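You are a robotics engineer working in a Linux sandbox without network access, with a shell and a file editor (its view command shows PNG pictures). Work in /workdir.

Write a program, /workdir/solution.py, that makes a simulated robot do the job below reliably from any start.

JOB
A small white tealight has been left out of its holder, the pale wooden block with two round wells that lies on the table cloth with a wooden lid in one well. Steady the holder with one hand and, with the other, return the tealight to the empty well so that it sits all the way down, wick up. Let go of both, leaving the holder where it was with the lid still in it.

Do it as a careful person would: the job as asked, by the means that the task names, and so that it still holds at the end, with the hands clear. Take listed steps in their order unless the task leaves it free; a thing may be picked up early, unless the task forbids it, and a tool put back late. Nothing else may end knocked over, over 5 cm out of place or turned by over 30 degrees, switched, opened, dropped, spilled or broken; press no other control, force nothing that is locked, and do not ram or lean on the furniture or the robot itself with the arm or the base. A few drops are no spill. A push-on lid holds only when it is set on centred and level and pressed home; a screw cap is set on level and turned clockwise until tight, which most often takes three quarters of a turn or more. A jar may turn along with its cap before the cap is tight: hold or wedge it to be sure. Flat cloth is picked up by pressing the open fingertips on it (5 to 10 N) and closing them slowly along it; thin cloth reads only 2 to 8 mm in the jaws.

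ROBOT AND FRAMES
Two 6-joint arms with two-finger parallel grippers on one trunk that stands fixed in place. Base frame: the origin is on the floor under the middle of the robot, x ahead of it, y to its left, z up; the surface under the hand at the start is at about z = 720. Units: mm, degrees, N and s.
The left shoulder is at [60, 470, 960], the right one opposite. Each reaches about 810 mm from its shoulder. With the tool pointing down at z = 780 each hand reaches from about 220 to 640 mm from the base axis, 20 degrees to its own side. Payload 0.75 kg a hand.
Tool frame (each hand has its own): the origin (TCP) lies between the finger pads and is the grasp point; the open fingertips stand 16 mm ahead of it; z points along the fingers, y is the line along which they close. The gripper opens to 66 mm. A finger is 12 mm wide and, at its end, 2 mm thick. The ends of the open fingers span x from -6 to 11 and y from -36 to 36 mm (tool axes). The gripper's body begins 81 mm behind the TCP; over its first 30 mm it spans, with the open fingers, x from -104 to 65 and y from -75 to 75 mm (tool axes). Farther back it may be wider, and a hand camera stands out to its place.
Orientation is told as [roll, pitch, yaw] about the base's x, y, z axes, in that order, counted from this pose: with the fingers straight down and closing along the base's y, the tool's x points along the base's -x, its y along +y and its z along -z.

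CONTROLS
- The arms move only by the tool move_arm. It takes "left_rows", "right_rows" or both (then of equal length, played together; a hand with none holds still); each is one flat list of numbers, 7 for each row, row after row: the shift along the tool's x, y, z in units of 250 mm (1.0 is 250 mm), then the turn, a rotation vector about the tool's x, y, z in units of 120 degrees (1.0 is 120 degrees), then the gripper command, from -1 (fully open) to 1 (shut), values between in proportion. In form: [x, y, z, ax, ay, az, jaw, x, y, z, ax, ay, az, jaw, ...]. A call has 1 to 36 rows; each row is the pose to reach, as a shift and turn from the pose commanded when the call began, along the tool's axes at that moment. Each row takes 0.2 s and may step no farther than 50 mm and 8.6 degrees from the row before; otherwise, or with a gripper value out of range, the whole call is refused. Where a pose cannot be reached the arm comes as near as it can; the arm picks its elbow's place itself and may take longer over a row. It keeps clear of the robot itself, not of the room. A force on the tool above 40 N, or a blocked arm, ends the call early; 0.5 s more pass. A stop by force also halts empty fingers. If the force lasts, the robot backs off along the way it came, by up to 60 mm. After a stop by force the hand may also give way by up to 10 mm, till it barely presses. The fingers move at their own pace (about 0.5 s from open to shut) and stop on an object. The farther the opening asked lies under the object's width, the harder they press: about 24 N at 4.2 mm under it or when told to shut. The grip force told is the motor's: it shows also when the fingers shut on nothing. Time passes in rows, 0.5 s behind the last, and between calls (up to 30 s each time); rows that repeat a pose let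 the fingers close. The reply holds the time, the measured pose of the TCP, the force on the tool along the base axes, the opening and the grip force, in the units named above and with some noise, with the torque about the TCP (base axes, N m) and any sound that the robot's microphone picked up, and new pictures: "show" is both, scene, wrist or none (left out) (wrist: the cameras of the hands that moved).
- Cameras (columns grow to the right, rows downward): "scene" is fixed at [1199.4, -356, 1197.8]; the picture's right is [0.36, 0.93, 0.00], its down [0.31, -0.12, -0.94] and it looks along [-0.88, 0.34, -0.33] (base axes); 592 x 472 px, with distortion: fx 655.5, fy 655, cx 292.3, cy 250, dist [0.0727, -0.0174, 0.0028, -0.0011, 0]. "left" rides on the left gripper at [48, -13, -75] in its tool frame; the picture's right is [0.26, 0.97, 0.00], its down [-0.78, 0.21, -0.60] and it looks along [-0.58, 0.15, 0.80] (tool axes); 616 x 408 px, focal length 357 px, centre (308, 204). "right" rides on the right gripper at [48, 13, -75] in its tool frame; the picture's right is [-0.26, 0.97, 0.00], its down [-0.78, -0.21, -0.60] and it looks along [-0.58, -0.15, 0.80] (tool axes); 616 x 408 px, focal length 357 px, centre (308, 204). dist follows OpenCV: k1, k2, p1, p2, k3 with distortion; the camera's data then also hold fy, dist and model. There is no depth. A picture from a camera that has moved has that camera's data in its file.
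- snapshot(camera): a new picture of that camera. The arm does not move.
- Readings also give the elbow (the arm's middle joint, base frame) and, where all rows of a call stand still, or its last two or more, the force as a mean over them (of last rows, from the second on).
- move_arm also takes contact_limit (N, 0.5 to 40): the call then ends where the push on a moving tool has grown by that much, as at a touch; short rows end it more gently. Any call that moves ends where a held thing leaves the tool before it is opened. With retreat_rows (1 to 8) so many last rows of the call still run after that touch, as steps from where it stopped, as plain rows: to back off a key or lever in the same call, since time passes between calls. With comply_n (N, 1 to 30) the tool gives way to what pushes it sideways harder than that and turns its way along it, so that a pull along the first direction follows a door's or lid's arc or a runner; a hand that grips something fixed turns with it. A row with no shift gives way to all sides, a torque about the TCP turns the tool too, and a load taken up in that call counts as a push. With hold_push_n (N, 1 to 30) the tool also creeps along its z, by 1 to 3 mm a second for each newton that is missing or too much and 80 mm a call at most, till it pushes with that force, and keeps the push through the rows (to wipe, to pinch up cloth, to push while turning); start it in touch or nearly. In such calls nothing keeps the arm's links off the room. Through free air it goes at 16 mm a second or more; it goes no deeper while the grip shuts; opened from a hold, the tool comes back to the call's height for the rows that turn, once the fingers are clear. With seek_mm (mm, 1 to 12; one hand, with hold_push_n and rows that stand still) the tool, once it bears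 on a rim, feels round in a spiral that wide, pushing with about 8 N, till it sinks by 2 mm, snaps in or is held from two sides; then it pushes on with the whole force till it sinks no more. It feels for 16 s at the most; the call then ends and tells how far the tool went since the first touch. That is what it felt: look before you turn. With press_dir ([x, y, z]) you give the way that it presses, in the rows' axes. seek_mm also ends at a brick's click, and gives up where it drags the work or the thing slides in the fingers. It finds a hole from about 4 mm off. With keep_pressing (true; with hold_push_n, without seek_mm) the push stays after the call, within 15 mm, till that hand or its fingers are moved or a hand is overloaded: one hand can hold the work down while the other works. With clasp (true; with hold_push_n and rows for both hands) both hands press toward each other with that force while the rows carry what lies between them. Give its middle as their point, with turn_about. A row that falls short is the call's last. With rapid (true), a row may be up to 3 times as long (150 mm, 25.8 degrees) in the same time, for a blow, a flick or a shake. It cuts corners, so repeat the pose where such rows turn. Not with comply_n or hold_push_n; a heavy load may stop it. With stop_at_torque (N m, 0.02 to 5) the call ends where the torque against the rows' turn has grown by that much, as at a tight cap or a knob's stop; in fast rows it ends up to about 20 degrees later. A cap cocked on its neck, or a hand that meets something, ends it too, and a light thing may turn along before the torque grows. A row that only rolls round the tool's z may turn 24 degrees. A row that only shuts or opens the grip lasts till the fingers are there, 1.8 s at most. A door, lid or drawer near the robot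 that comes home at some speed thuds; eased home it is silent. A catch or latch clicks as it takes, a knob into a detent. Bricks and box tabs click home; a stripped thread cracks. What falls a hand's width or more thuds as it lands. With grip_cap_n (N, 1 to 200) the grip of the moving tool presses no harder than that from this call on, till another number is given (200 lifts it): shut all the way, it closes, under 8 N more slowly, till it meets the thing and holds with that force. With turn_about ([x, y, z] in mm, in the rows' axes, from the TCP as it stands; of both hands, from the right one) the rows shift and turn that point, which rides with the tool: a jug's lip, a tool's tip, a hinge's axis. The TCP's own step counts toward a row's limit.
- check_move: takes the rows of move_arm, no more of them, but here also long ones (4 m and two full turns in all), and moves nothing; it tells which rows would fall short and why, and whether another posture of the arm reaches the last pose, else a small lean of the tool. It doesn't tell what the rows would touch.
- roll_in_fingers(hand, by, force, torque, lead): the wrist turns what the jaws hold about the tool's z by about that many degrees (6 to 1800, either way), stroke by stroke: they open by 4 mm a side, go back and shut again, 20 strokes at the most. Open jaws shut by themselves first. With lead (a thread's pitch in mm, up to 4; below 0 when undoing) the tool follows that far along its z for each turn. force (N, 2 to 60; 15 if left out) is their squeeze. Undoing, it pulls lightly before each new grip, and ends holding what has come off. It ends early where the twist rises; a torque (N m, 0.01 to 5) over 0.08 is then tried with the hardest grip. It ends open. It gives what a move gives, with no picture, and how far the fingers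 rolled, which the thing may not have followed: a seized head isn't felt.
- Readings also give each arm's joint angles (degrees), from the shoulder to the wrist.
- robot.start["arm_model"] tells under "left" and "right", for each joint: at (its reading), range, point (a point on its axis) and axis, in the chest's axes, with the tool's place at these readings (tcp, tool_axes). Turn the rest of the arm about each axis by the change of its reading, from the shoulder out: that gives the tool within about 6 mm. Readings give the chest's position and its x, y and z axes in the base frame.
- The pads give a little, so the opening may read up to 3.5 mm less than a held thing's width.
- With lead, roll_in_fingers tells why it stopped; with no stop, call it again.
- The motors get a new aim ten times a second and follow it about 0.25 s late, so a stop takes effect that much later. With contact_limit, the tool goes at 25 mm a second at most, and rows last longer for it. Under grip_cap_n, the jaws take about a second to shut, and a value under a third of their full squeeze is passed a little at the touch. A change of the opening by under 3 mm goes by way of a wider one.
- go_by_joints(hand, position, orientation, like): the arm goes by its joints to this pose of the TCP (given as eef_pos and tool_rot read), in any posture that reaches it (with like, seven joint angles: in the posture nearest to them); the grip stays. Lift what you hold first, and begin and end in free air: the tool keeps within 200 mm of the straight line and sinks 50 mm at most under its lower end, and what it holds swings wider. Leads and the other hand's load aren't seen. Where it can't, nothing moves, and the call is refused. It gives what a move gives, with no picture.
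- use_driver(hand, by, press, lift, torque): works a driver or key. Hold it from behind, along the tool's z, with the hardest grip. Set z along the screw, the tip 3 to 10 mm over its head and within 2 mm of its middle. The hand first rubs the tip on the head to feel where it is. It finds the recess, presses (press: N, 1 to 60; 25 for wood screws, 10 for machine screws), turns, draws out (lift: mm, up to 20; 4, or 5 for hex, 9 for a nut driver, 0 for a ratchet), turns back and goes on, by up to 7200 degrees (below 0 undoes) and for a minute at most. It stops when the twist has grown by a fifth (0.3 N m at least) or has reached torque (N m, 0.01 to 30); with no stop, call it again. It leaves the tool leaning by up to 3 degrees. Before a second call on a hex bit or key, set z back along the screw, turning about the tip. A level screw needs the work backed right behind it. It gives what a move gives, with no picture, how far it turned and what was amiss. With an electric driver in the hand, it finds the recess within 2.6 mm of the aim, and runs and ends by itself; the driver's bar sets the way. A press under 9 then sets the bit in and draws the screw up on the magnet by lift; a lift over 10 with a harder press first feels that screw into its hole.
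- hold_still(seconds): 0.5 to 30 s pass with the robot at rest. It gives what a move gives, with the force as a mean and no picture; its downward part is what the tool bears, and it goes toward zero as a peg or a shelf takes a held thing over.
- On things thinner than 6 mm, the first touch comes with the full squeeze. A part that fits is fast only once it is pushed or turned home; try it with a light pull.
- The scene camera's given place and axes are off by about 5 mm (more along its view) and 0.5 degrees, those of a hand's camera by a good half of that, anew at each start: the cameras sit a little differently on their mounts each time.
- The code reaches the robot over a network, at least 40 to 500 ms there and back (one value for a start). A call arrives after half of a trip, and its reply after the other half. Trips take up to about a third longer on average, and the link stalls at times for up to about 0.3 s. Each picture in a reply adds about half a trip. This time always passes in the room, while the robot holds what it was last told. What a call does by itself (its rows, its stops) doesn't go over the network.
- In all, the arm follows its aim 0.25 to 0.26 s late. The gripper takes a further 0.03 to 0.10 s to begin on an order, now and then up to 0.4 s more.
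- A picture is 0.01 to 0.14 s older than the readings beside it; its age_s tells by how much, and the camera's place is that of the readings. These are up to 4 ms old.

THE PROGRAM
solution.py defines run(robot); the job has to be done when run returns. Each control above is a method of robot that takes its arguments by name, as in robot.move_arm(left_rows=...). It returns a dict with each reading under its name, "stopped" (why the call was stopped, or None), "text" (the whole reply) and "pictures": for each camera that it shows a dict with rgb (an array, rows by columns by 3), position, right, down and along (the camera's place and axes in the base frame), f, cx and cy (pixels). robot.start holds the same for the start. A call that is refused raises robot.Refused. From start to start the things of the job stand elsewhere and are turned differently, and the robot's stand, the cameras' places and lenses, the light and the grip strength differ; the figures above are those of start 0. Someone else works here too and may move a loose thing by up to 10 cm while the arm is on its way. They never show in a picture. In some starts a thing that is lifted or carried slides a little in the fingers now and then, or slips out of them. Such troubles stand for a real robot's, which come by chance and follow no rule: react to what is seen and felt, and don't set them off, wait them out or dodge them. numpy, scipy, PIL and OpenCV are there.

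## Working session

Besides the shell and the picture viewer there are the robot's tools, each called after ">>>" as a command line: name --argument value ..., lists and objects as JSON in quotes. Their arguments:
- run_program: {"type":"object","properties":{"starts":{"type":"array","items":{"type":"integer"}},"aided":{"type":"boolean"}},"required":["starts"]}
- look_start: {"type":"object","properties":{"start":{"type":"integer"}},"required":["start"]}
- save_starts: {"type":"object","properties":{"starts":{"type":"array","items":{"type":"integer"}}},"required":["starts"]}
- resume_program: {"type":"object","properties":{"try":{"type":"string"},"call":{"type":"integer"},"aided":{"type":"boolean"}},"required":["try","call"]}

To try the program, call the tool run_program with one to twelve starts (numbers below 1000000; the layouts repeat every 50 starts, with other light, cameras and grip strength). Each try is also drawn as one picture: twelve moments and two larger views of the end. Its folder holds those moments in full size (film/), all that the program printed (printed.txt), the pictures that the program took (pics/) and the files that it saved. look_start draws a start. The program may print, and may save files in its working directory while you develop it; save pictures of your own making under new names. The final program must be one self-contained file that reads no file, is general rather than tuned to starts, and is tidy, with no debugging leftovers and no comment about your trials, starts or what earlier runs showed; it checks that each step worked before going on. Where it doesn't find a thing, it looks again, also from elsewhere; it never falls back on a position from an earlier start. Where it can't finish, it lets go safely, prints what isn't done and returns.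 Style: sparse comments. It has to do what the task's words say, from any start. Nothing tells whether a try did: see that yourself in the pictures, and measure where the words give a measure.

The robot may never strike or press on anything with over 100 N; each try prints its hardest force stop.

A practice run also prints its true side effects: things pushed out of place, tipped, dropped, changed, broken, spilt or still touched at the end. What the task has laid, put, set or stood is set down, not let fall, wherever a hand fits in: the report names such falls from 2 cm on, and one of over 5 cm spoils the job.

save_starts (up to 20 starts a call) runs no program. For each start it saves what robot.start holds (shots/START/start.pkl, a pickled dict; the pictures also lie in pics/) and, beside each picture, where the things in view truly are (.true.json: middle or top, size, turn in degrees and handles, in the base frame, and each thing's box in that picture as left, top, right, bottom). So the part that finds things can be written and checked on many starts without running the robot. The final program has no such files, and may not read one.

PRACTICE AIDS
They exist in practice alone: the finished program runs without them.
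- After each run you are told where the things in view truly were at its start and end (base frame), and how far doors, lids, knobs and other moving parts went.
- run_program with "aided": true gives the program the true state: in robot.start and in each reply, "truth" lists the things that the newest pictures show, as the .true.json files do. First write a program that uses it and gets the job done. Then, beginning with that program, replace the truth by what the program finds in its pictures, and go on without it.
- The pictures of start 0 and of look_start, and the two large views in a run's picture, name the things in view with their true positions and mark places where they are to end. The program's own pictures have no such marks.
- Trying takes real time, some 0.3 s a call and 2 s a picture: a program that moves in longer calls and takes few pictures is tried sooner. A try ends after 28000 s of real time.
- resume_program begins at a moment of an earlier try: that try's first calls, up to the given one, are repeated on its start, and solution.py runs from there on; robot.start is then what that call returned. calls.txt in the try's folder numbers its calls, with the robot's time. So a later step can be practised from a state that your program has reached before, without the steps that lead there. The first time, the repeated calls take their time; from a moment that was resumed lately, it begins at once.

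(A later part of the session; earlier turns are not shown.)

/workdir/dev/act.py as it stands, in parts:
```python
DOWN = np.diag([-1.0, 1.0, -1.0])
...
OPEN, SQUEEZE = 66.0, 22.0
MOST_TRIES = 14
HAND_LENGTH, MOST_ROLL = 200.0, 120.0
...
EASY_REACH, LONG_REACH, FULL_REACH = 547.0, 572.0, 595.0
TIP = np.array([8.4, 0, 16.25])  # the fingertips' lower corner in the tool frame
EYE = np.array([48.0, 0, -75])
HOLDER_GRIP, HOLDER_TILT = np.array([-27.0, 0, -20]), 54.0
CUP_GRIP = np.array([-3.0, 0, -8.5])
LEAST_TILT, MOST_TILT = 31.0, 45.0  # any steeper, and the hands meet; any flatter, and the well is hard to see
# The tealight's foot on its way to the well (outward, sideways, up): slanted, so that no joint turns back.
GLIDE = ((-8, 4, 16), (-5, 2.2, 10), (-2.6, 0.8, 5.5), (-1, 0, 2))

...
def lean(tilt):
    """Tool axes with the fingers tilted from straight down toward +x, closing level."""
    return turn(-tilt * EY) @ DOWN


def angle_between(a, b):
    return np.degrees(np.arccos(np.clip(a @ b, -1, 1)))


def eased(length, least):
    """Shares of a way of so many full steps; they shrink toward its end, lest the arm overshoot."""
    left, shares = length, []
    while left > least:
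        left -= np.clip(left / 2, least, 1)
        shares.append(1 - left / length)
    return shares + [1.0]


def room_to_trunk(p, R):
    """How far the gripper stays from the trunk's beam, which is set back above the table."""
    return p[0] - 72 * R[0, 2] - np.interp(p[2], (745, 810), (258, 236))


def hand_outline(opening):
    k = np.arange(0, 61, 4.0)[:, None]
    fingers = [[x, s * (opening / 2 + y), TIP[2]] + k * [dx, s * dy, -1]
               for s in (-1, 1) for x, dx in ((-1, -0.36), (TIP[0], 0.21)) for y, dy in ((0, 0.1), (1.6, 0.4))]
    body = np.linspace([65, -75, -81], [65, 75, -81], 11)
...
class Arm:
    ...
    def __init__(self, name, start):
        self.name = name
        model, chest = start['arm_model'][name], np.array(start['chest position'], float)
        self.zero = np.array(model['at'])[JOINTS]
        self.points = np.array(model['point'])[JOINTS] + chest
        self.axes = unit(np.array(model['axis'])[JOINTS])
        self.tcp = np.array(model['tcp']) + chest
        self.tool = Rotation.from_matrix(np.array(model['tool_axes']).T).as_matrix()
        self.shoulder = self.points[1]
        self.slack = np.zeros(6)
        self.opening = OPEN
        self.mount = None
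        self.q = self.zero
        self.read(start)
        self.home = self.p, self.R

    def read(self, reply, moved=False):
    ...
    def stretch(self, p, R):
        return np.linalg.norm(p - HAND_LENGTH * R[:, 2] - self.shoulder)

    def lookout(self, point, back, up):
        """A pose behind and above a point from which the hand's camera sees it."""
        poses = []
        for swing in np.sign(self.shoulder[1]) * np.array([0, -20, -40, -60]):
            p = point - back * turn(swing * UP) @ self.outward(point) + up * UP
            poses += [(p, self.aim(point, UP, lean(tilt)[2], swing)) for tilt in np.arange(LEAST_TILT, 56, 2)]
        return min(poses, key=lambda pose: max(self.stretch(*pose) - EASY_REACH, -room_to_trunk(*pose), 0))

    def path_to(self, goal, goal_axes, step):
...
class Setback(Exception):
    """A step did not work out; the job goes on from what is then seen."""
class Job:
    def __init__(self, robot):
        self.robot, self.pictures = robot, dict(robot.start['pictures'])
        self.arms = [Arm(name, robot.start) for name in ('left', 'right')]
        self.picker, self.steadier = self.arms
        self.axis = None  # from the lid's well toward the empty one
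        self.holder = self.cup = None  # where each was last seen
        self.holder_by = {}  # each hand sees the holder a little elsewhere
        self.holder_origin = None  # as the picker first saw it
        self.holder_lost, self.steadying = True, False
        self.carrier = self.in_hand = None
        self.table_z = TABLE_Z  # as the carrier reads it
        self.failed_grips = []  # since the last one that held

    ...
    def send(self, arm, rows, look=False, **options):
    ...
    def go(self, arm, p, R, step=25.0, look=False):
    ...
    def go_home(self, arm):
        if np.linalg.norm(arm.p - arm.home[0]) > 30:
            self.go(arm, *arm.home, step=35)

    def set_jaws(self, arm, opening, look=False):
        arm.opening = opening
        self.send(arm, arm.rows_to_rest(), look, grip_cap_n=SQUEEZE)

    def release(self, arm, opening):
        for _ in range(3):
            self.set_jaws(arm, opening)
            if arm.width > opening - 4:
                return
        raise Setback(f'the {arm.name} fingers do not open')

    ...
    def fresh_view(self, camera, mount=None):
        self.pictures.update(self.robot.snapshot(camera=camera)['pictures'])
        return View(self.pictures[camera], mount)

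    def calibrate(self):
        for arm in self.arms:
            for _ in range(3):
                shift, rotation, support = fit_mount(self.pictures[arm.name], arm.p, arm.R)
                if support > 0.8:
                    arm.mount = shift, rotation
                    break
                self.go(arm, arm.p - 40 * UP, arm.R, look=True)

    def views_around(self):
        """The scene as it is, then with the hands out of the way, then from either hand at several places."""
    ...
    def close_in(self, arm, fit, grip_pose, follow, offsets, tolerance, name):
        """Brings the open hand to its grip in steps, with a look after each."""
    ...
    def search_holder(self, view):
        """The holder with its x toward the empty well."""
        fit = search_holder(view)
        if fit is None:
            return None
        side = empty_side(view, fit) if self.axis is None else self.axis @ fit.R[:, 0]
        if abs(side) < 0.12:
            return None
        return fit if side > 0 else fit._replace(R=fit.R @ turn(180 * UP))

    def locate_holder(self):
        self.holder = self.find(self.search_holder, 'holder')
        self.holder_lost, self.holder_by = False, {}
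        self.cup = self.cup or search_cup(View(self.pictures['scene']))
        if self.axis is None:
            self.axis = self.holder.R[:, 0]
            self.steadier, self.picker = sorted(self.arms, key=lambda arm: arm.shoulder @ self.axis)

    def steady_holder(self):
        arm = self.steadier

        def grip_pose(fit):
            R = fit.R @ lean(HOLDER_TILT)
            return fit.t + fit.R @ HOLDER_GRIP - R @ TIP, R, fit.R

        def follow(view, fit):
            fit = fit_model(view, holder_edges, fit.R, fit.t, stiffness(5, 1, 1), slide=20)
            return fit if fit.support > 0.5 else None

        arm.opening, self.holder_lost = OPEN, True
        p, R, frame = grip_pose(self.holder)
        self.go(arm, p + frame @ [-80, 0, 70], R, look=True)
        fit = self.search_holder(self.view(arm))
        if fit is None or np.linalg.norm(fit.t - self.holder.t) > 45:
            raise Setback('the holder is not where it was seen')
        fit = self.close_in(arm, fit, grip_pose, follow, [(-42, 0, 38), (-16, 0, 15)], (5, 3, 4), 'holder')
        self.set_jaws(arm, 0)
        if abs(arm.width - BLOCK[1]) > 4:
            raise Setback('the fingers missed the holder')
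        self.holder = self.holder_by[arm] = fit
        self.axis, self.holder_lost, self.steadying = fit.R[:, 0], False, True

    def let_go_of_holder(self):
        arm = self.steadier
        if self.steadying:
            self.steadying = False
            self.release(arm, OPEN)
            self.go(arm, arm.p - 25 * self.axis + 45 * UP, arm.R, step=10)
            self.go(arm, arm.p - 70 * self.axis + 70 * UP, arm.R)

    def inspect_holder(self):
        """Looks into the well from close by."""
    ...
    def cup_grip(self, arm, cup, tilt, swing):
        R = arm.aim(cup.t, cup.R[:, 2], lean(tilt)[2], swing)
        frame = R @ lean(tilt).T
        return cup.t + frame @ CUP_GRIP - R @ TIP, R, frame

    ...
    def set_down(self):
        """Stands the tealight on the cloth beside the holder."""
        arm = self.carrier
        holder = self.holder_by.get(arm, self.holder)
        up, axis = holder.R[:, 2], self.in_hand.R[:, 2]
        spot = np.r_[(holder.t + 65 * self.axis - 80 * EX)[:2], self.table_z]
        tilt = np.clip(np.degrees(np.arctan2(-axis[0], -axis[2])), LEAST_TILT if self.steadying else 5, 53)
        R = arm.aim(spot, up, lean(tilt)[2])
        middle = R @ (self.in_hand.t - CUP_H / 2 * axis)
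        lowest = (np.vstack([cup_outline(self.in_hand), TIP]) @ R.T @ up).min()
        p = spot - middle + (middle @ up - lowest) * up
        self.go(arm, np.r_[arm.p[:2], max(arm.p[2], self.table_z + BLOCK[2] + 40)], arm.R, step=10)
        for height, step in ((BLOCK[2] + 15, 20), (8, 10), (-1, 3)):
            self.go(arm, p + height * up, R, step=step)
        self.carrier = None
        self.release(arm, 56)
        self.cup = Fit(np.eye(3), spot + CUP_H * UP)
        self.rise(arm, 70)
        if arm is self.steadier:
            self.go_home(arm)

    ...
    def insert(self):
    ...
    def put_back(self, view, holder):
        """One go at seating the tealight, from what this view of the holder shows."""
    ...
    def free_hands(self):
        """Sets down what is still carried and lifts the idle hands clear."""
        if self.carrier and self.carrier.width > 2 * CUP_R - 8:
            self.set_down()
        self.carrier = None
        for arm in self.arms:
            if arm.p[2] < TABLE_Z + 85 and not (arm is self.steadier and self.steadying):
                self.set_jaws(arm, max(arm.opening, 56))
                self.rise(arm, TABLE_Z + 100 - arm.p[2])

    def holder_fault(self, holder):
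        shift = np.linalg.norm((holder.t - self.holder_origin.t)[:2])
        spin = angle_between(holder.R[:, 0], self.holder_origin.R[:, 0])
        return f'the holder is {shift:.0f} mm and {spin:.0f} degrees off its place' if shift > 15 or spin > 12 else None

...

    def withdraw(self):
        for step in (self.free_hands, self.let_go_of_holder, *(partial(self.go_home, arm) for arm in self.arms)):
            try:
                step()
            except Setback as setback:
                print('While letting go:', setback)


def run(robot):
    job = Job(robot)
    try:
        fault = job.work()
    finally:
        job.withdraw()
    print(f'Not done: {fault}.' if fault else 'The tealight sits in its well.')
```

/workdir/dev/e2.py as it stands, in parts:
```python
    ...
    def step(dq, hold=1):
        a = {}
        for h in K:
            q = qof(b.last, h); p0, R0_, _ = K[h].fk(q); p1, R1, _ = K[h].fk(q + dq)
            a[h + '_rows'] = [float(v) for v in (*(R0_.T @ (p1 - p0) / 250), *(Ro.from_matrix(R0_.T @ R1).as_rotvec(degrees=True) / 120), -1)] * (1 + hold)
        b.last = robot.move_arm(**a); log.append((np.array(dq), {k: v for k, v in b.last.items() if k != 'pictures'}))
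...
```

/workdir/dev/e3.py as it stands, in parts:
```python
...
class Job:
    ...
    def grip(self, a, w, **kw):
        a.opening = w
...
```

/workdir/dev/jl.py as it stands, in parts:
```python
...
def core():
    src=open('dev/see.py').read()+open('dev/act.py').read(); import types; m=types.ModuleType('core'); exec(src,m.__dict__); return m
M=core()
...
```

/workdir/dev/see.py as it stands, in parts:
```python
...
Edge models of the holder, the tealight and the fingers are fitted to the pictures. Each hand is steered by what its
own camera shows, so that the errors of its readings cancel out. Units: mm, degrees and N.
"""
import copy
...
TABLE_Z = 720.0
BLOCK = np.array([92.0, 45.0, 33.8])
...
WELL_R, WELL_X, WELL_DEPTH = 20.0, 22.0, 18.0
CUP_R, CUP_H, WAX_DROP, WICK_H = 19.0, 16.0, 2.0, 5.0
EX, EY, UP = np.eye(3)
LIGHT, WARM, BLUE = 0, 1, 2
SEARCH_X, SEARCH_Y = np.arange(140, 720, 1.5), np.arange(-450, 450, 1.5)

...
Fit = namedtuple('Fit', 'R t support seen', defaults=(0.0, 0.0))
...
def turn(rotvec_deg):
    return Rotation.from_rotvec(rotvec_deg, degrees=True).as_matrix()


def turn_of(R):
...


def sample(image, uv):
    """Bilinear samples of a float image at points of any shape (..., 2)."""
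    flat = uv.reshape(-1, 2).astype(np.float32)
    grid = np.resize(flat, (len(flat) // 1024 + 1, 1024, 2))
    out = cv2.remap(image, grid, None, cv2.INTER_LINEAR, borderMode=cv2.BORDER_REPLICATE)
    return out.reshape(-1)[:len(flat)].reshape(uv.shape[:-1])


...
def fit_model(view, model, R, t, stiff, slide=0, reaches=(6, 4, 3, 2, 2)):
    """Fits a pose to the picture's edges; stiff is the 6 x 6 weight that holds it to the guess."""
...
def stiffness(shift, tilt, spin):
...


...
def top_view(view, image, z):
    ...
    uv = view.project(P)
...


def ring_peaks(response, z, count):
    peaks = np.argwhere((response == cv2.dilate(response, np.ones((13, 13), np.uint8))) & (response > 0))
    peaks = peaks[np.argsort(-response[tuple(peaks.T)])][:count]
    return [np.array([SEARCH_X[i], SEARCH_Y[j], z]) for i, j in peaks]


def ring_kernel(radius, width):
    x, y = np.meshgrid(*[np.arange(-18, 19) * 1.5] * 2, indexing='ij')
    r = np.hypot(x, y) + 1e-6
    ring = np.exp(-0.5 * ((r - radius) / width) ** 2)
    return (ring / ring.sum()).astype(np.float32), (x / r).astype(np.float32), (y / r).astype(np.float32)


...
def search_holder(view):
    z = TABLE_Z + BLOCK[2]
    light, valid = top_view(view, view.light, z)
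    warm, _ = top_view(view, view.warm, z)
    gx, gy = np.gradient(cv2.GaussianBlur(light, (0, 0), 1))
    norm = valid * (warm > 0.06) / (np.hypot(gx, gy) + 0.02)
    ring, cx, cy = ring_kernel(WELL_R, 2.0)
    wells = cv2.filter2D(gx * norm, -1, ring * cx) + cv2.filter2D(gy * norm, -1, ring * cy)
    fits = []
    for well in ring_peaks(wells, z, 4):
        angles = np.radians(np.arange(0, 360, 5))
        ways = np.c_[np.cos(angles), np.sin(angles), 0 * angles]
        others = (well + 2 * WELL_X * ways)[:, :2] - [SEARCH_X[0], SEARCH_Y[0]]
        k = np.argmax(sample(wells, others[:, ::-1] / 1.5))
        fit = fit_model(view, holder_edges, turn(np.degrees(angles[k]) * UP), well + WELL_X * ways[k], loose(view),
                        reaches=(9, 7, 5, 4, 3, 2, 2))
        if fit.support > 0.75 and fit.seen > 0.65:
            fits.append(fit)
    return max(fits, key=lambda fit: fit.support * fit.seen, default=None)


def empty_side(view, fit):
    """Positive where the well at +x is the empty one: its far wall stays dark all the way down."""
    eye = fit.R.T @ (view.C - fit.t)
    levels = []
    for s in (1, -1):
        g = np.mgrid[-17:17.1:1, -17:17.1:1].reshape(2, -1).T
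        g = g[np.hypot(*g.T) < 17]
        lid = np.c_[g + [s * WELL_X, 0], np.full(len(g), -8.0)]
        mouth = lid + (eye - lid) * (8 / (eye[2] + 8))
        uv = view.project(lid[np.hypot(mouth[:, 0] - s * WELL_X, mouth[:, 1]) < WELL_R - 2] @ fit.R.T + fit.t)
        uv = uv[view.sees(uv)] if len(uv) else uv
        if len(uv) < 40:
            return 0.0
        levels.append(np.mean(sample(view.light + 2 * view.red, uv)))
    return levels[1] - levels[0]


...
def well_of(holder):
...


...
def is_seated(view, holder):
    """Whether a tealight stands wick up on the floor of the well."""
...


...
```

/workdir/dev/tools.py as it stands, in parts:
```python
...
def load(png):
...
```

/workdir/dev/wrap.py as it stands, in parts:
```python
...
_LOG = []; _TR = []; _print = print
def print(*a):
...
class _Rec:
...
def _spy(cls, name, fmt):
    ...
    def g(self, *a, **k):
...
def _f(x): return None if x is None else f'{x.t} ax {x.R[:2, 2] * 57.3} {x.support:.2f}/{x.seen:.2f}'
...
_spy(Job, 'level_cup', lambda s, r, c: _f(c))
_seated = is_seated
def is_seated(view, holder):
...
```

View /tmp/a.png

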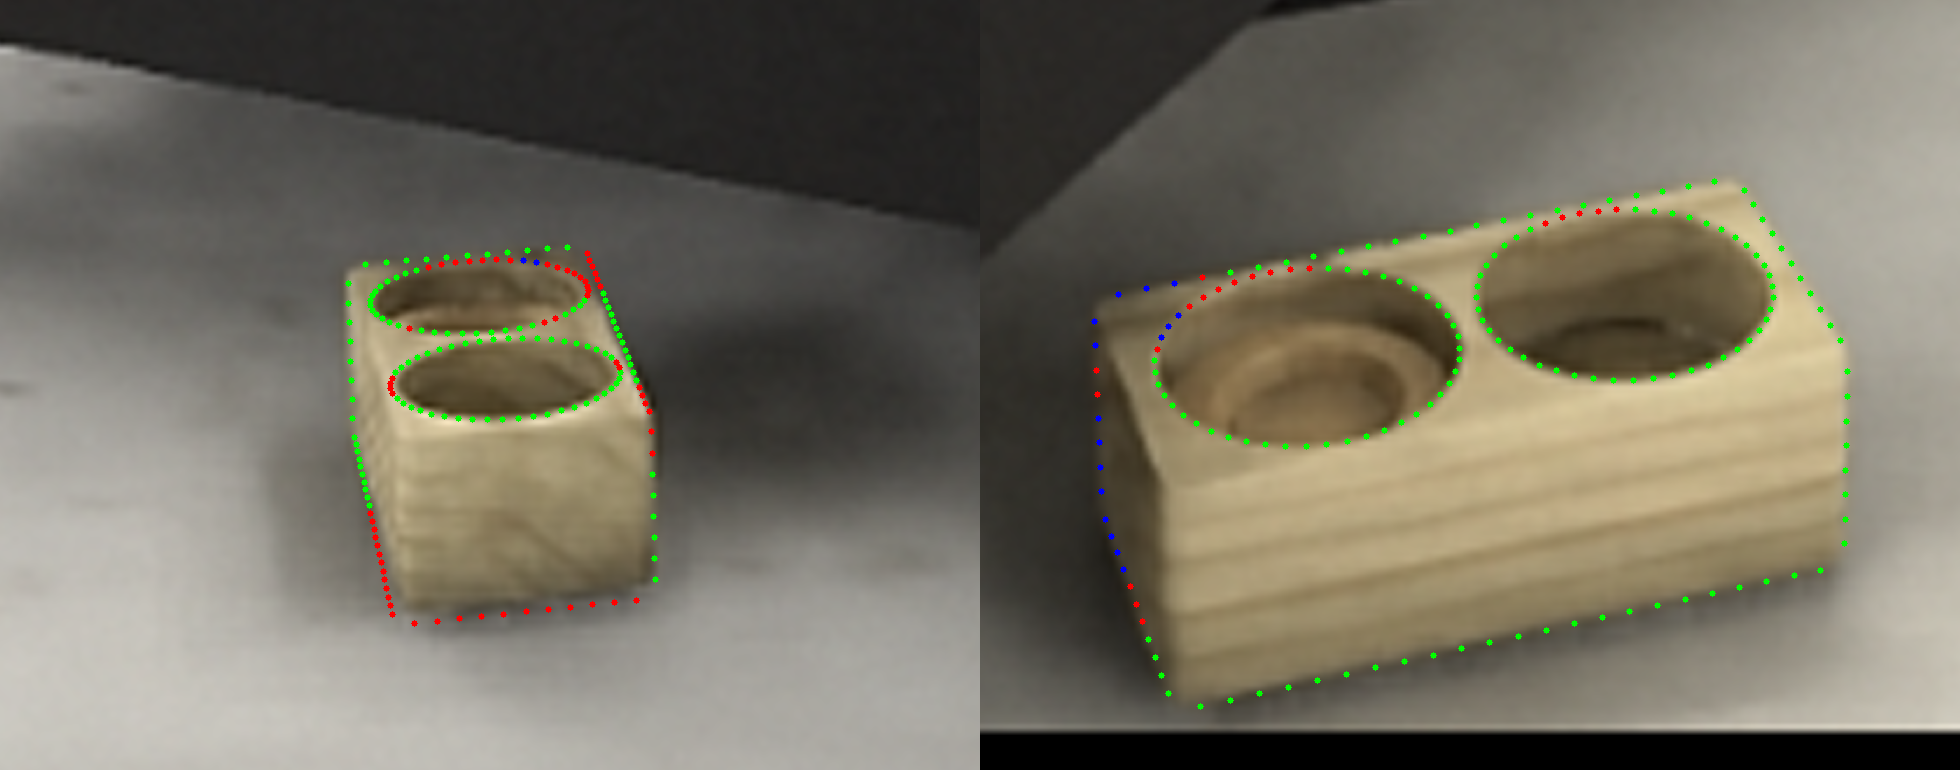

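```bash
cd /workdir && python3 - <<'E'
import re
def sub(path, pairs):
    s=open(path).read()
    for a,b in pairs:
        assert s.count(a)==1,(s.count(a),a)
        s=s.replace(a,b)
    open(path,'w').write(s)
sub('dev/see.py',[
("""own camera shows, so that the errors of its readings cancel out. Units: mm, degrees and N.
""","""own camera shows, so that the errors of its readings cancel out. A holder that only one hand can reach is moved
within reach of both and put back afterwards. Units: mm, degrees and N.
"""),
("if fit.support > 0.75 and fit.seen > 0.65:","if fit.support > 0.65 and fit.support * fit.seen > 0.52:"),
("""def empty_side(view, fit):""",'''def follow_holder(view, fit):
    fit = fit_model(view, holder_edges, fit.R, fit.t, stiffness(5, 1, 1), slide=20)
    return fit if fit.support > 0.5 else None


def misplacement(holder, origin):
    shift, spin = np.linalg.norm((holder.t - origin.t)[:2]), angle_between(holder.R[:, 0], origin.R[:, 0])
    return f'it is {shift:.0f} mm and {spin:.0f} degrees off' if shift > 15 or spin > 12 else None


def empty_side(view, fit):'''),
("""def sample(image, uv):""",'''def angle_between(a, b):
    return np.degrees(np.arccos(np.clip(a @ b, -1, 1)))


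def sample(image, uv):'''),
("SEARCH_X, SEARCH_Y = np.arange(140, 720, 1.5), np.arange(-450, 450, 1.5)","CELL = 1.5\nSEARCH_X, SEARCH_Y = np.arange(140, 720, CELL), np.arange(-450, 450, CELL)"),
("np.arange(-18, 19) * 1.5]","np.arange(-18, 19) * CELL]"),
("""        others = (well + 2 * WELL_X * ways)[:, :2] - [SEARCH_X[0], SEARCH_Y[0]]
        k = np.argmax(sample(wells, others[:, ::-1] / 1.5))
""","""        k = np.argmax(map_at(wells, well + 2 * WELL_X * ways))
"""),
("""def ring_peaks(response, z, count):""",'''def map_at(image, points):
    return sample(image, (points[:, 1::-1] - [SEARCH_Y[0], SEARCH_X[0]]) / CELL)


def free_cloth(view):
    """A map of how far the bare cloth is seen to extend round each point."""
    detail = cv2.blur(abs(view.light - cv2.GaussianBlur(view.light, (0, 0), 3)), (3, 3))
    tint = cv2.blur(np.hypot(view.warm, view.red), (5, 5))
    bare, valid = top_view(view, np.float32((view.light > 0.55) & (tint < 0.13) & (detail < 0.05)), TABLE_Z)
    return CELL * cv2.distanceTransform(np.uint8(valid & (bare > 0.5)), cv2.DIST_L2, 5)


def ring_peaks(response, z, count):'''),
])
sub('dev/act.py',[
('''def angle_between(a, b):
    return np.degrees(np.arccos(np.clip(a @ b, -1, 1)))


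''',''),
("MOST_TRIES = 14","MOST_TRIES = 16"),
("HOLDER_GRIP, HOLDER_TILT = np.array([-27.0, 0, -20]), 54.0\n","CARRY_HEIGHT, SURVEY_HEIGHT = 30.0, 250.0\n"),
('''    return turn(-tilt * EY) @ DOWN

''','''    return turn(-tilt * EY) @ DOWN


# A hold on the holder, in its frame: the fingertips' place, the tool's axes and the way back to the first look.
Hold = namedtuple('Hold', 'point axes back')
STEADY = Hold(np.array([-27.0, 0, -20]), lean(54), np.array([-80.0, 0, 70]))
CARRY = [Hold(R @ [15, 0, -20], R @ lean(-15), R @ [-20, 0, 100]) for R in (np.eye(3), turn(180 * UP))]


def hold_pose(hold, holder):
    R = holder.R @ hold.axes
    return holder.t + holder.R @ hold.point - R @ TIP, R, holder.R


def spare_spot(holder):
    """Where the tealight may be stood for a new grip."""
    return holder.t + 65 * holder.R[:, 0] - 80 * EX


def room_around(cloth, holder):
    """The bare cloth left round the holder, the steadying hand and the spare spot."""
    points = np.vstack([holder.t + np.arange(25, -176, -25)[:, None] * holder.R[:, 0], spare_spot(holder)])
    return (map_at(cloth, points) - np.r_[np.full(len(points) - 1, 33.0), CUP_R]).min()

'''),
("""        self.home = self.p, self.R
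""","""        self.side = np.sign(self.shoulder[1])
        self.home = np.array([self.p[0], self.side * max(self.side * self.p[1], 120), self.p[2]]), self.R
"""),
("""    def lookout(self, point, back, up):
""",'''    def strain(self, p, R):
        """By how much a pose lies beyond easy reach or too near the trunk."""
        return max(self.stretch(p, R) - EASY_REACH, -room_to_trunk(p, R), 0)

    def lookout(self, point, back, up):
'''),
("np.sign(self.shoulder[1]) * np.array([0, -20, -40, -60])","self.side * np.array([0, -20, -40, -60])"),
("""key=lambda pose: max(self.stretch(*pose) - EASY_REACH, -room_to_trunk(*pose), 0))
""",'''key=lambda pose: self.strain(*pose))

    def overlook(self, x, y, yaw):
        """A high pose on the arm's own side from which the hand's camera looks steeply down and inward."""
        return np.array([x, self.side * y, TABLE_Z + SURVEY_HEIGHT]), turn(-self.side * yaw * UP) @ lean(-15)
'''),
("""        self.holder_lost, self.steadying = True, False
""","""        self.own_place = None  # of a holder that had to be moved, as the moving hand saw it
        self.holder_lost, self.steadying = True, False
        self.lifter = None  # the hand that carries the holder
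"""),
("""        for arm in self.arms:
            side = np.sign(arm.shoulder[1])
            for x, y in ((330, 130), (500, 130), (470, -20), (320, -40)):
                self.go(arm, *arm.lookout(np.array([x, side * y, TABLE_Z]), 90, 150), look=True)
                yield self.view(arm)
""","""        for arm in self.arms:
            self.go(arm, *arm.overlook(235, 350, 40), look=True)
            yield self.view(arm)
            self.go_home(arm)
        for arm in self.arms:
            for x, y in ((330, 130), (500, 130), (470, -20), (320, -40)):
                self.go(arm, *arm.lookout(np.array([x, arm.side * y, TABLE_Z]), 90, 150), look=True)
                yield self.view(arm)
"""),
("if abs(side) < 0.12:","if abs(side) < 0.08:"),
("""    def locate_holder(self):
        self.holder""","""    def locate_holder(self):
        if not self.holder_lost:
            return
        self.holder"""),
("spot = np.r_[(holder.t + 65 * self.axis - 80 * EX)[:2], self.table_z]","spot = np.r_[spare_spot(holder)[:2], self.table_z]"),
('''        """Sets down what is still carried and lifts the idle hands clear."""
''','''        """Sets down what is still carried and lifts the idle hands clear."""
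        if self.lifter:
            self.stand_holder()
'''),
])
s=open('dev/act.py').read()
a=s.index("    def steady_holder(self):"); b=s.index("    def let_go_of_holder(self):")
s=s[:a]+'''    def grip_holder(self, arm, hold):
        arm.opening, self.holder_lost = OPEN, True
        p, R, frame = hold_pose(hold, self.holder)
        self.go(arm, p + frame @ hold.back, R, look=True)
        fit = self.search_holder(self.view(arm))
        if fit is None or np.linalg.norm(fit.t - self.holder.t) > 55:
            raise Setback('the holder is not where it was seen')
        fit = self.close_in(arm, fit, partial(hold_pose, hold), follow_holder, [0.53 * hold.back, 0.2 * hold.back],
                            (5, 3, 4), 'holder')
        self.set_jaws(arm, 0)
        if abs(arm.width - BLOCK[1]) > 4:
            raise Setback('the fingers missed the holder')
        return fit

    def steady_holder(self):
        self.holder = self.holder_by[self.steadier] = self.grip_holder(self.steadier, STEADY)
        self.axis, self.holder_lost, self.steadying = self.holder.R[:, 0], False, True

'''+s[b:]
a=s.index("    # The tealight\n")
s=s[:a]+'''    # A holder that only one hand reaches

    def work_strain(self, holder):
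        over_well = Fit(holder.R, well_of(holder) + CUP_H * UP)
        return max(self.steadier.strain(*hold_pose(STEADY, holder)[:2]),
                   self.picker.strain(*self.cup_grip(self.picker, over_well, MOST_TILT, 0)[:2]))

    def carry_plan(self, goal):
        """The least strain with which the holder is carried to a pose, and the hand and hold for that."""
        plans = [(max(arm.strain(*hold_pose(hold, fit)[:2]) for fit in (self.holder, goal)), arm, hold)
                 for arm in self.arms for hold in CARRY]
        return min(plans, key=lambda plan: plan[0])

    def find_work_place(self):
        """A pose on bare cloth in which both hands reach the holder."""
        arm = self.steadier
        places = [Fit(turn(-90 * arm.side * UP), np.array([x, y, TABLE_Z + BLOCK[2]]))
                  for x in range(340, 481, 10) for y in range(-160, 161, 10)]
        places = [fit for fit in places if self.work_strain(fit) < 5 and self.carry_plan(fit)[0] < 20]
        self.go_home(self.picker)
        for x in (400, 450, 350) if places else ():
            self.go(arm, *arm.overlook(x, 330, 90), look=True)
            room = partial(room_around, free_cloth(self.view(arm)))
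            place = max(places, key=lambda fit: min(room(fit), 30) - self.carry_plan(fit)[0] / 2)
            if room(place) > 0:
                return place
        raise Setback('there is no free place where both hands reach the holder')

    def shift_holder(self, fit, goal):
        """Moves the carried holder from one pose toward another; returns where it is then seen."""
        arm, spin = self.lifter, goal.R @ fit.R.T
        R, t = arm.R.T @ fit.R, (fit.t - arm.p) @ arm.R
        self.go(arm, goal.t + spin @ (arm.p - fit.t), spin @ arm.R, step=12, look=True)
        fit = follow_holder(self.view(arm), Fit(arm.R @ R, arm.p + arm.R @ t))
        if fit is None or arm.width < BLOCK[1] - 8:
            raise Setback('the holder has slipped')
        return fit

    def stand_holder(self):
        arm, self.lifter = self.lifter, None
        try:
            if arm.width > BLOCK[1] - 8:
                self.send(arm, [np.zeros(6)] * 15, hold_push_n=2, press_dir=[float(v) for v in -UP @ arm.R])
        finally:
            self.release(arm, OPEN)

    def move_holder(self, goal):
        """Carries the holder low over the cloth; returns the view of it once it is let go."""
        _, arm, hold = self.carry_plan(goal)
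        self.let_go_of_holder()
        for other in self.arms:
            if other is not arm:
                self.go_home(other)
        fit = start = self.grip_holder(arm, hold)
        own = self.own_place = self.own_place or start
        goal = Fit(own.R @ turn(turn_of(own.R.T @ goal.R) * UP), np.r_[goal.t[:2], own.t[2]])
        spin, shift, self.lifter = turn_of(goal.R @ start.R.T), goal.t - start.t, arm
        for share, height in (*((k / 3, CARRY_HEIGHT) for k in range(4)), (1, 12)):
            fit = self.shift_holder(fit, Fit(turn(share * spin) @ start.R, start.t + share * shift + height * UP))
        z = arm.p[2]
        self.stand_holder()
        view = self.fresh_view(arm.name, arm.mount)
        fit = follow_holder(view, fit._replace(t=fit.t + (arm.p[2] - z) * UP))
        self.go(arm, arm.p + goal.R @ hold.back, arm.R, step=10)
        self.go_home(arm)
        if fit is None:
            raise Setback('the holder cannot be made out where it was put')
        self.holder, self.axis, self.holder_by, self.holder_lost = fit, fit.R[:, 0], {}, False
        return view

'''+s[a:]
a=s.index("    def holder_fault(self, holder):"); b=s.index("    def withdraw(self):")
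s=s[:a]+'''    def persist(self, step, rounds):
        """Repeats a step while it meets a setback or asks for another round; returns the trouble if it never ends."""
        trouble = 'it does not stay so'
        for _ in range(rounds):
            try:
                self.free_hands()
                if not step():
                    return None
            except Setback as setback:
                trouble = str(setback)
                print('Looking again:', trouble)
        return trouble

    def bring_within_reach(self):
        self.locate_holder()
        if self.work_strain(self.holder) > 40:
            self.move_holder(self.find_work_place())

    def seat_cup(self):
        """Asks for another round till the tealight is seen seated in the released holder."""
        self.locate_holder()
        view, holder = self.inspect_holder()
        if not is_seated(view, holder):
            self.put_back(view, holder)
        elif self.steadying:
            self.let_go_of_holder()
        else:
            return False
        return True

    def return_holder(self):
        self.locate_holder()
        self.last_view = self.move_holder(self.own_place)
        if fault := misplacement(self.holder, self.own_place):
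            raise Setback(fault)

    def work(self):
        """Returns what is not done."""
        self.persist(self.calibrate, 1)
        unseated, misplaced = self.persist(self.bring_within_reach, 6), None
        if not unseated:
            self.persist(self.steady_holder, 1)
            unseated = self.persist(self.seat_cup, MOST_TRIES)
        if self.own_place:
            misplaced = self.persist(self.return_holder, 6)
            if not (unseated or misplaced or is_seated(self.last_view, self.holder)):
                unseated = 'it has shifted on the way back'
        elif self.picker in self.holder_by:
            misplaced = misplacement(self.holder_by[self.picker], self.holder_origin)
        return [f'{what} ({why})' for what, why in (('the tealight is not seen seated', unseated),
                                                    ('the holder is not at its place', misplaced)) if why]

'''+s[b:]
s=s.replace('''        fault = job.work()
    finally:
        job.withdraw()
    print(f'Not done: {fault}.' if fault else 'The tealight sits in its well.')''','''        faults = job.work()
    finally:
        job.withdraw()
    print(f'Not done: {"; ".join(faults)}.' if faults else 'The tealight sits in its well.')''')
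open('dev/act.py','w').write(s)
w=open('dev/wrap.py').read()
w=w.replace("_seated = is_seated","""_spy(Job, 'shift_holder', lambda s, r, f, g: f'{_f(r)} miss {r.t - g.t} {turn_of(r.R @ g.R.T)} in hand {(r.t - s.lifter.p) @ s.lifter.R} w {s.lifter.width}')
_spy(Job, 'stand_holder', lambda s, r: f'{s.arms[1].p} {[x[2]["text"] for x in _LOG[-3:] if "hold_push_n" in x[1]]}'.replace('\\\\n', ' '))
_spy(Job, 'find_work_place', lambda s, r: f'{r.t} {s.carry_plan(r)[0]:.0f}')
_spy(Job, 'move_holder', lambda s, r, g: f'{_f(s.holder)} own {_f(s.own_place)}')
_seated = is_seated""")
open('dev/wrap.py','w').write(w)
E
python3 - <<'E'
import sys; sys.path.insert(0,'/workdir/dev'); import os; os.chdir('/workdir')
from jl import *
class Rb: pass
r=Rb(); r.start=pickle.load(open('shots/37/start.pkl','rb')); j=M.Job(r); j.picker,j.steadier=j.arms
j.holder=M.Fit(M.turn(45*M.UP),np.array([226,-297,753.8])); print('origin',j.work_strain(j.holder))
print('     ',list(range(340,481,10)))
for y in range(-160,11,10):
    print(f'{y:4d}',' '.join(f'{j.work_strain(f):3.0f}/{j.carry_plan(f)[0]:<3.0f}' for f in [M.Fit(M.turn(90*M.UP),np.array([x,y,753.8])) for x in range(340,481,10)]))
E
```

```text
origin 96.34288840944293
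      [340, 350, 360, 370, 380, 390, 400, 410, 420, 430, 440, 450, 460, 470, 480]
-160   0/0     0/0     0/0     0/0     0/0     0/0     1/0     6/0    11/0    16/0    21/0    27/4    32/11   38/18   43/26 
-150   0/0     0/0     0/0     0/0     0/0     0/0     0/0     0/0     3/0     8/0    13/4    18/11   24/18   29/25   35/33 
-140   0/0     0/0     0/0     0/0     0/0     0/0     0/0     0/0     0/0     0/5     5/12   10/18   16/25   21/32   27/39 
-130   0/0     0/0     0/0     0/0     0/0     0/0     0/0     0/0     0/6     0/12    0/19    2/26    7/33   13/39   19/47 
-120   0/0     0/0     0/0     0/0     0/0     0/0     0/1     0/7     0/13    0/20    0/26    0/33    0/40    5/47   11/54 
-110   0/0     0/0     0/0     0/0     0/0     0/2     0/9     0/15    0/21    0/27    0/34    0/40    0/47    0/54    3/61 
-100   0/0     0/0     0/0     0/0     0/5     0/10    0/16    0/23    0/29    0/35    0/41    0/48    0/55    0/61    0/64 
 -90   0/0     0/0     0/2     0/7     0/13    0/19    0/24    0/30    0/37    0/43    0/49    0/56    0/62    0/64    0/64 
 -80   0/0     0/5     0/10    0/15    0/21    0/27    0/33    0/38    0/44    0/51    0/57    0/63    0/64    0/64    0/64 
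 -70   0/8     0/13    0/18    0/24    0/29    0/35    0/41    0/46    0/52    0/59    0/64    0/64    0/64    0/64    0/64 
 -60   0/17    0/22    0/27    0/32    0/38    0/43    0/49    0/55    0/60    0/64    0/64    0/64    0/64    0/64    0/64 
 -50   0/25    0/30    0/35    0/41    0/46    0/51    0/57    0/63    0/64    0/64    0/64    0/64    0/64    0/64    0/64 
 -40   0/34    0/39    0/44    0/49    0/54    0/60    0/64    0/64    0/64    0/64    0/64    0/64    0/64    0/64    0/64 
 -30   0/43    0/48    0/53    0/58    0/63    0/64    0/64    0/64    0/64    0/64    0/64    0/64    0/64    0/64    0/64 
 -20   0/52    0/57    0/61    0/64    0/64    0/64    0/64    0/64    0/64    0/64    0/64    0/64    0/64    0/64    0/64 
 -10   0/61    0/64    0/64    0/64    0/64    0/64    0/64    0/64    0/64    0/64    0/64    0/64    0/64    0/64    0/64 
   0   0/64    0/64    0/64    0/64    0/64    0/64    0/64    0/64    0/64    0/64    0/64    0/64    0/64    0/64    0/64 
  10   0/64    0/64    0/64    0/64    0/64    0/64    0/64    0/64    0/64    0/64    0/64    0/64    0/64    0/64    0/64 
```

```bash
cd /workdir && cat dev/see.py dev/act.py dev/wrap.py > solution.py && python3 -c "import solution"
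```

```text
(no output)
```

>>> run_program --starts '[37,87,737]' --aided true

```text
start 37: the program ran to its end; ended at 199 s after 76 calls; force stops 0; side effects: none; picture: runs/030_start37/film.png
truly, at the start (base frame, mm): wooden holder block middle [226.0, -297.0, 736.0], turned -135.0 degrees; tealight middle [279.0, -115.0, 728.0], turned 14.0 degrees; block top [241.0, -282.0, 735.0], turned -135.0 degrees; sanding block middle [368.0, -509.0, 735.0], turned -60.0 degrees; beeswax block middle [262.0, -587.0, 732.0], turned -123.0 degrees; round wooden lid middle [211.0, -312.0, 740.0], turned -135.0 degrees; felt waxing block middle [516.0, -262.0, 735.0], turned -143.0 degrees; small carton middle [222.0, -826.0, 775.0], turned -132.0 degrees
truly, at the end (base frame, mm): wooden holder block middle [227.0, -295.0, 736.0], turned -136.0 degrees; tealight middle [242.0, -280.0, 743.0], turned -6.0 degrees; block top [242.0, -280.0, 735.0], turned -136.0 degrees; sanding block middle [368.0, -509.0, 735.0], turned -60.0 degrees; beeswax block middle [262.0, -587.0, 732.0], turned -123.0 degrees; round wooden lid middle [211.0, -310.0, 740.0], turned -136.0 degrees; felt waxing block middle [516.0, -262.0, 735.0], turned -143.0 degrees; small carton middle [222.0, -826.0, 775.0], turned -132.0 degrees
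truly, parts that move: inspection lamp switch slides from 0 (shut) to 2 (open) mm: -0 at the start, -0 to -0 on the way, -0 at the end
Looking again: something hinders the hand on its way to the tealight
The tealight sits in its well.

start 87: the program ran to its end; ended at 198 s after 87 calls; force stops 0; side effects: none; picture: runs/030_start87/film.png
truly, at the start (base frame, mm): wooden holder block middle [226.0, -297.0, 736.0], turned -135.0 degrees; tealight middle [279.0, -115.0, 728.0], turned 14.0 degrees; block top [241.0, -282.0, 735.0], turned -135.0 degrees; round wooden lid middle [211.0, -312.0, 740.0], turned -135.0 degrees; sanding block middle [368.0, -509.0, 735.0], turned -60.0 degrees; beeswax block middle [262.0, -587.0, 732.0], turned -123.0 degrees
truly, at the end (base frame, mm): wooden holder block middle [227.0, -293.0, 736.0], turned -135.0 degrees; tealight middle [243.0, -278.0, 743.0], turned 1.0 degrees; block top [242.0, -278.0, 735.0], turned -135.0 degrees; round wooden lid middle [212.0, -309.0, 740.0], turned -135.0 degrees; sanding block middle [368.0, -509.0, 735.0], turned -60.0 degrees; beeswax block middle [262.0, -587.0, 732.0], turned -123.0 degrees; felt waxing block middle [516.0, -262.0, 735.0], turned -143.0 degrees
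truly, parts that move: inspection lamp switch slides from 0 (shut) to 2 (open) mm: -0 at the start, -0 to -0 on the way, -0 at the end
Looking again: something hinders the hand on its way to the tealight
The tealight sits in its well.

start 737: the program ran to its end; ended at 272 s after 97 calls; force stops 0; side effects: none; picture: runs/030_start737/film.png
truly, at the start (base frame, mm): wooden holder block middle [226.0, -297.0, 736.0], turned -135.0 degrees; tealight middle [279.0, -115.0, 728.0], turned 14.0 degrees; block top [241.0, -282.0, 735.0], turned -135.0 degrees; sanding block middle [368.0, -509.0, 735.0], turned -60.0 degrees; round wooden lid middle [211.0, -312.0, 740.0], turned -135.0 degrees; beeswax block middle [262.0, -587.0, 732.0], turned -123.0 degrees; felt waxing block middle [516.0, -262.0, 735.0], turned -143.0 degrees
truly, at the end (base frame, mm): wooden holder block middle [225.0, -296.0, 736.0], turned -136.0 degrees; tealight middle [241.0, -282.0, 743.0], turned -8.0 degrees; block top [241.0, -281.0, 735.0], turned -136.0 degrees; sanding block middle [368.0, -509.0, 735.0], turned -60.0 degrees; round wooden lid middle [210.0, -311.0, 740.0], turned -136.0 degrees; beeswax block middle [262.0, -587.0, 732.0], turned -123.0 degrees; felt waxing block middle [516.0, -262.0, 735.0], turned -143.0 degrees
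truly, parts that move: inspection lamp switch slides from 0 (shut) to 2 (open) mm: -0 at the start, -0 to -0 on the way, -0 at the end
Looking again: something hinders the hand on its way to the tealight
Looking again: the holder cannot be made out where it was put
The tealight sits in its well.
```

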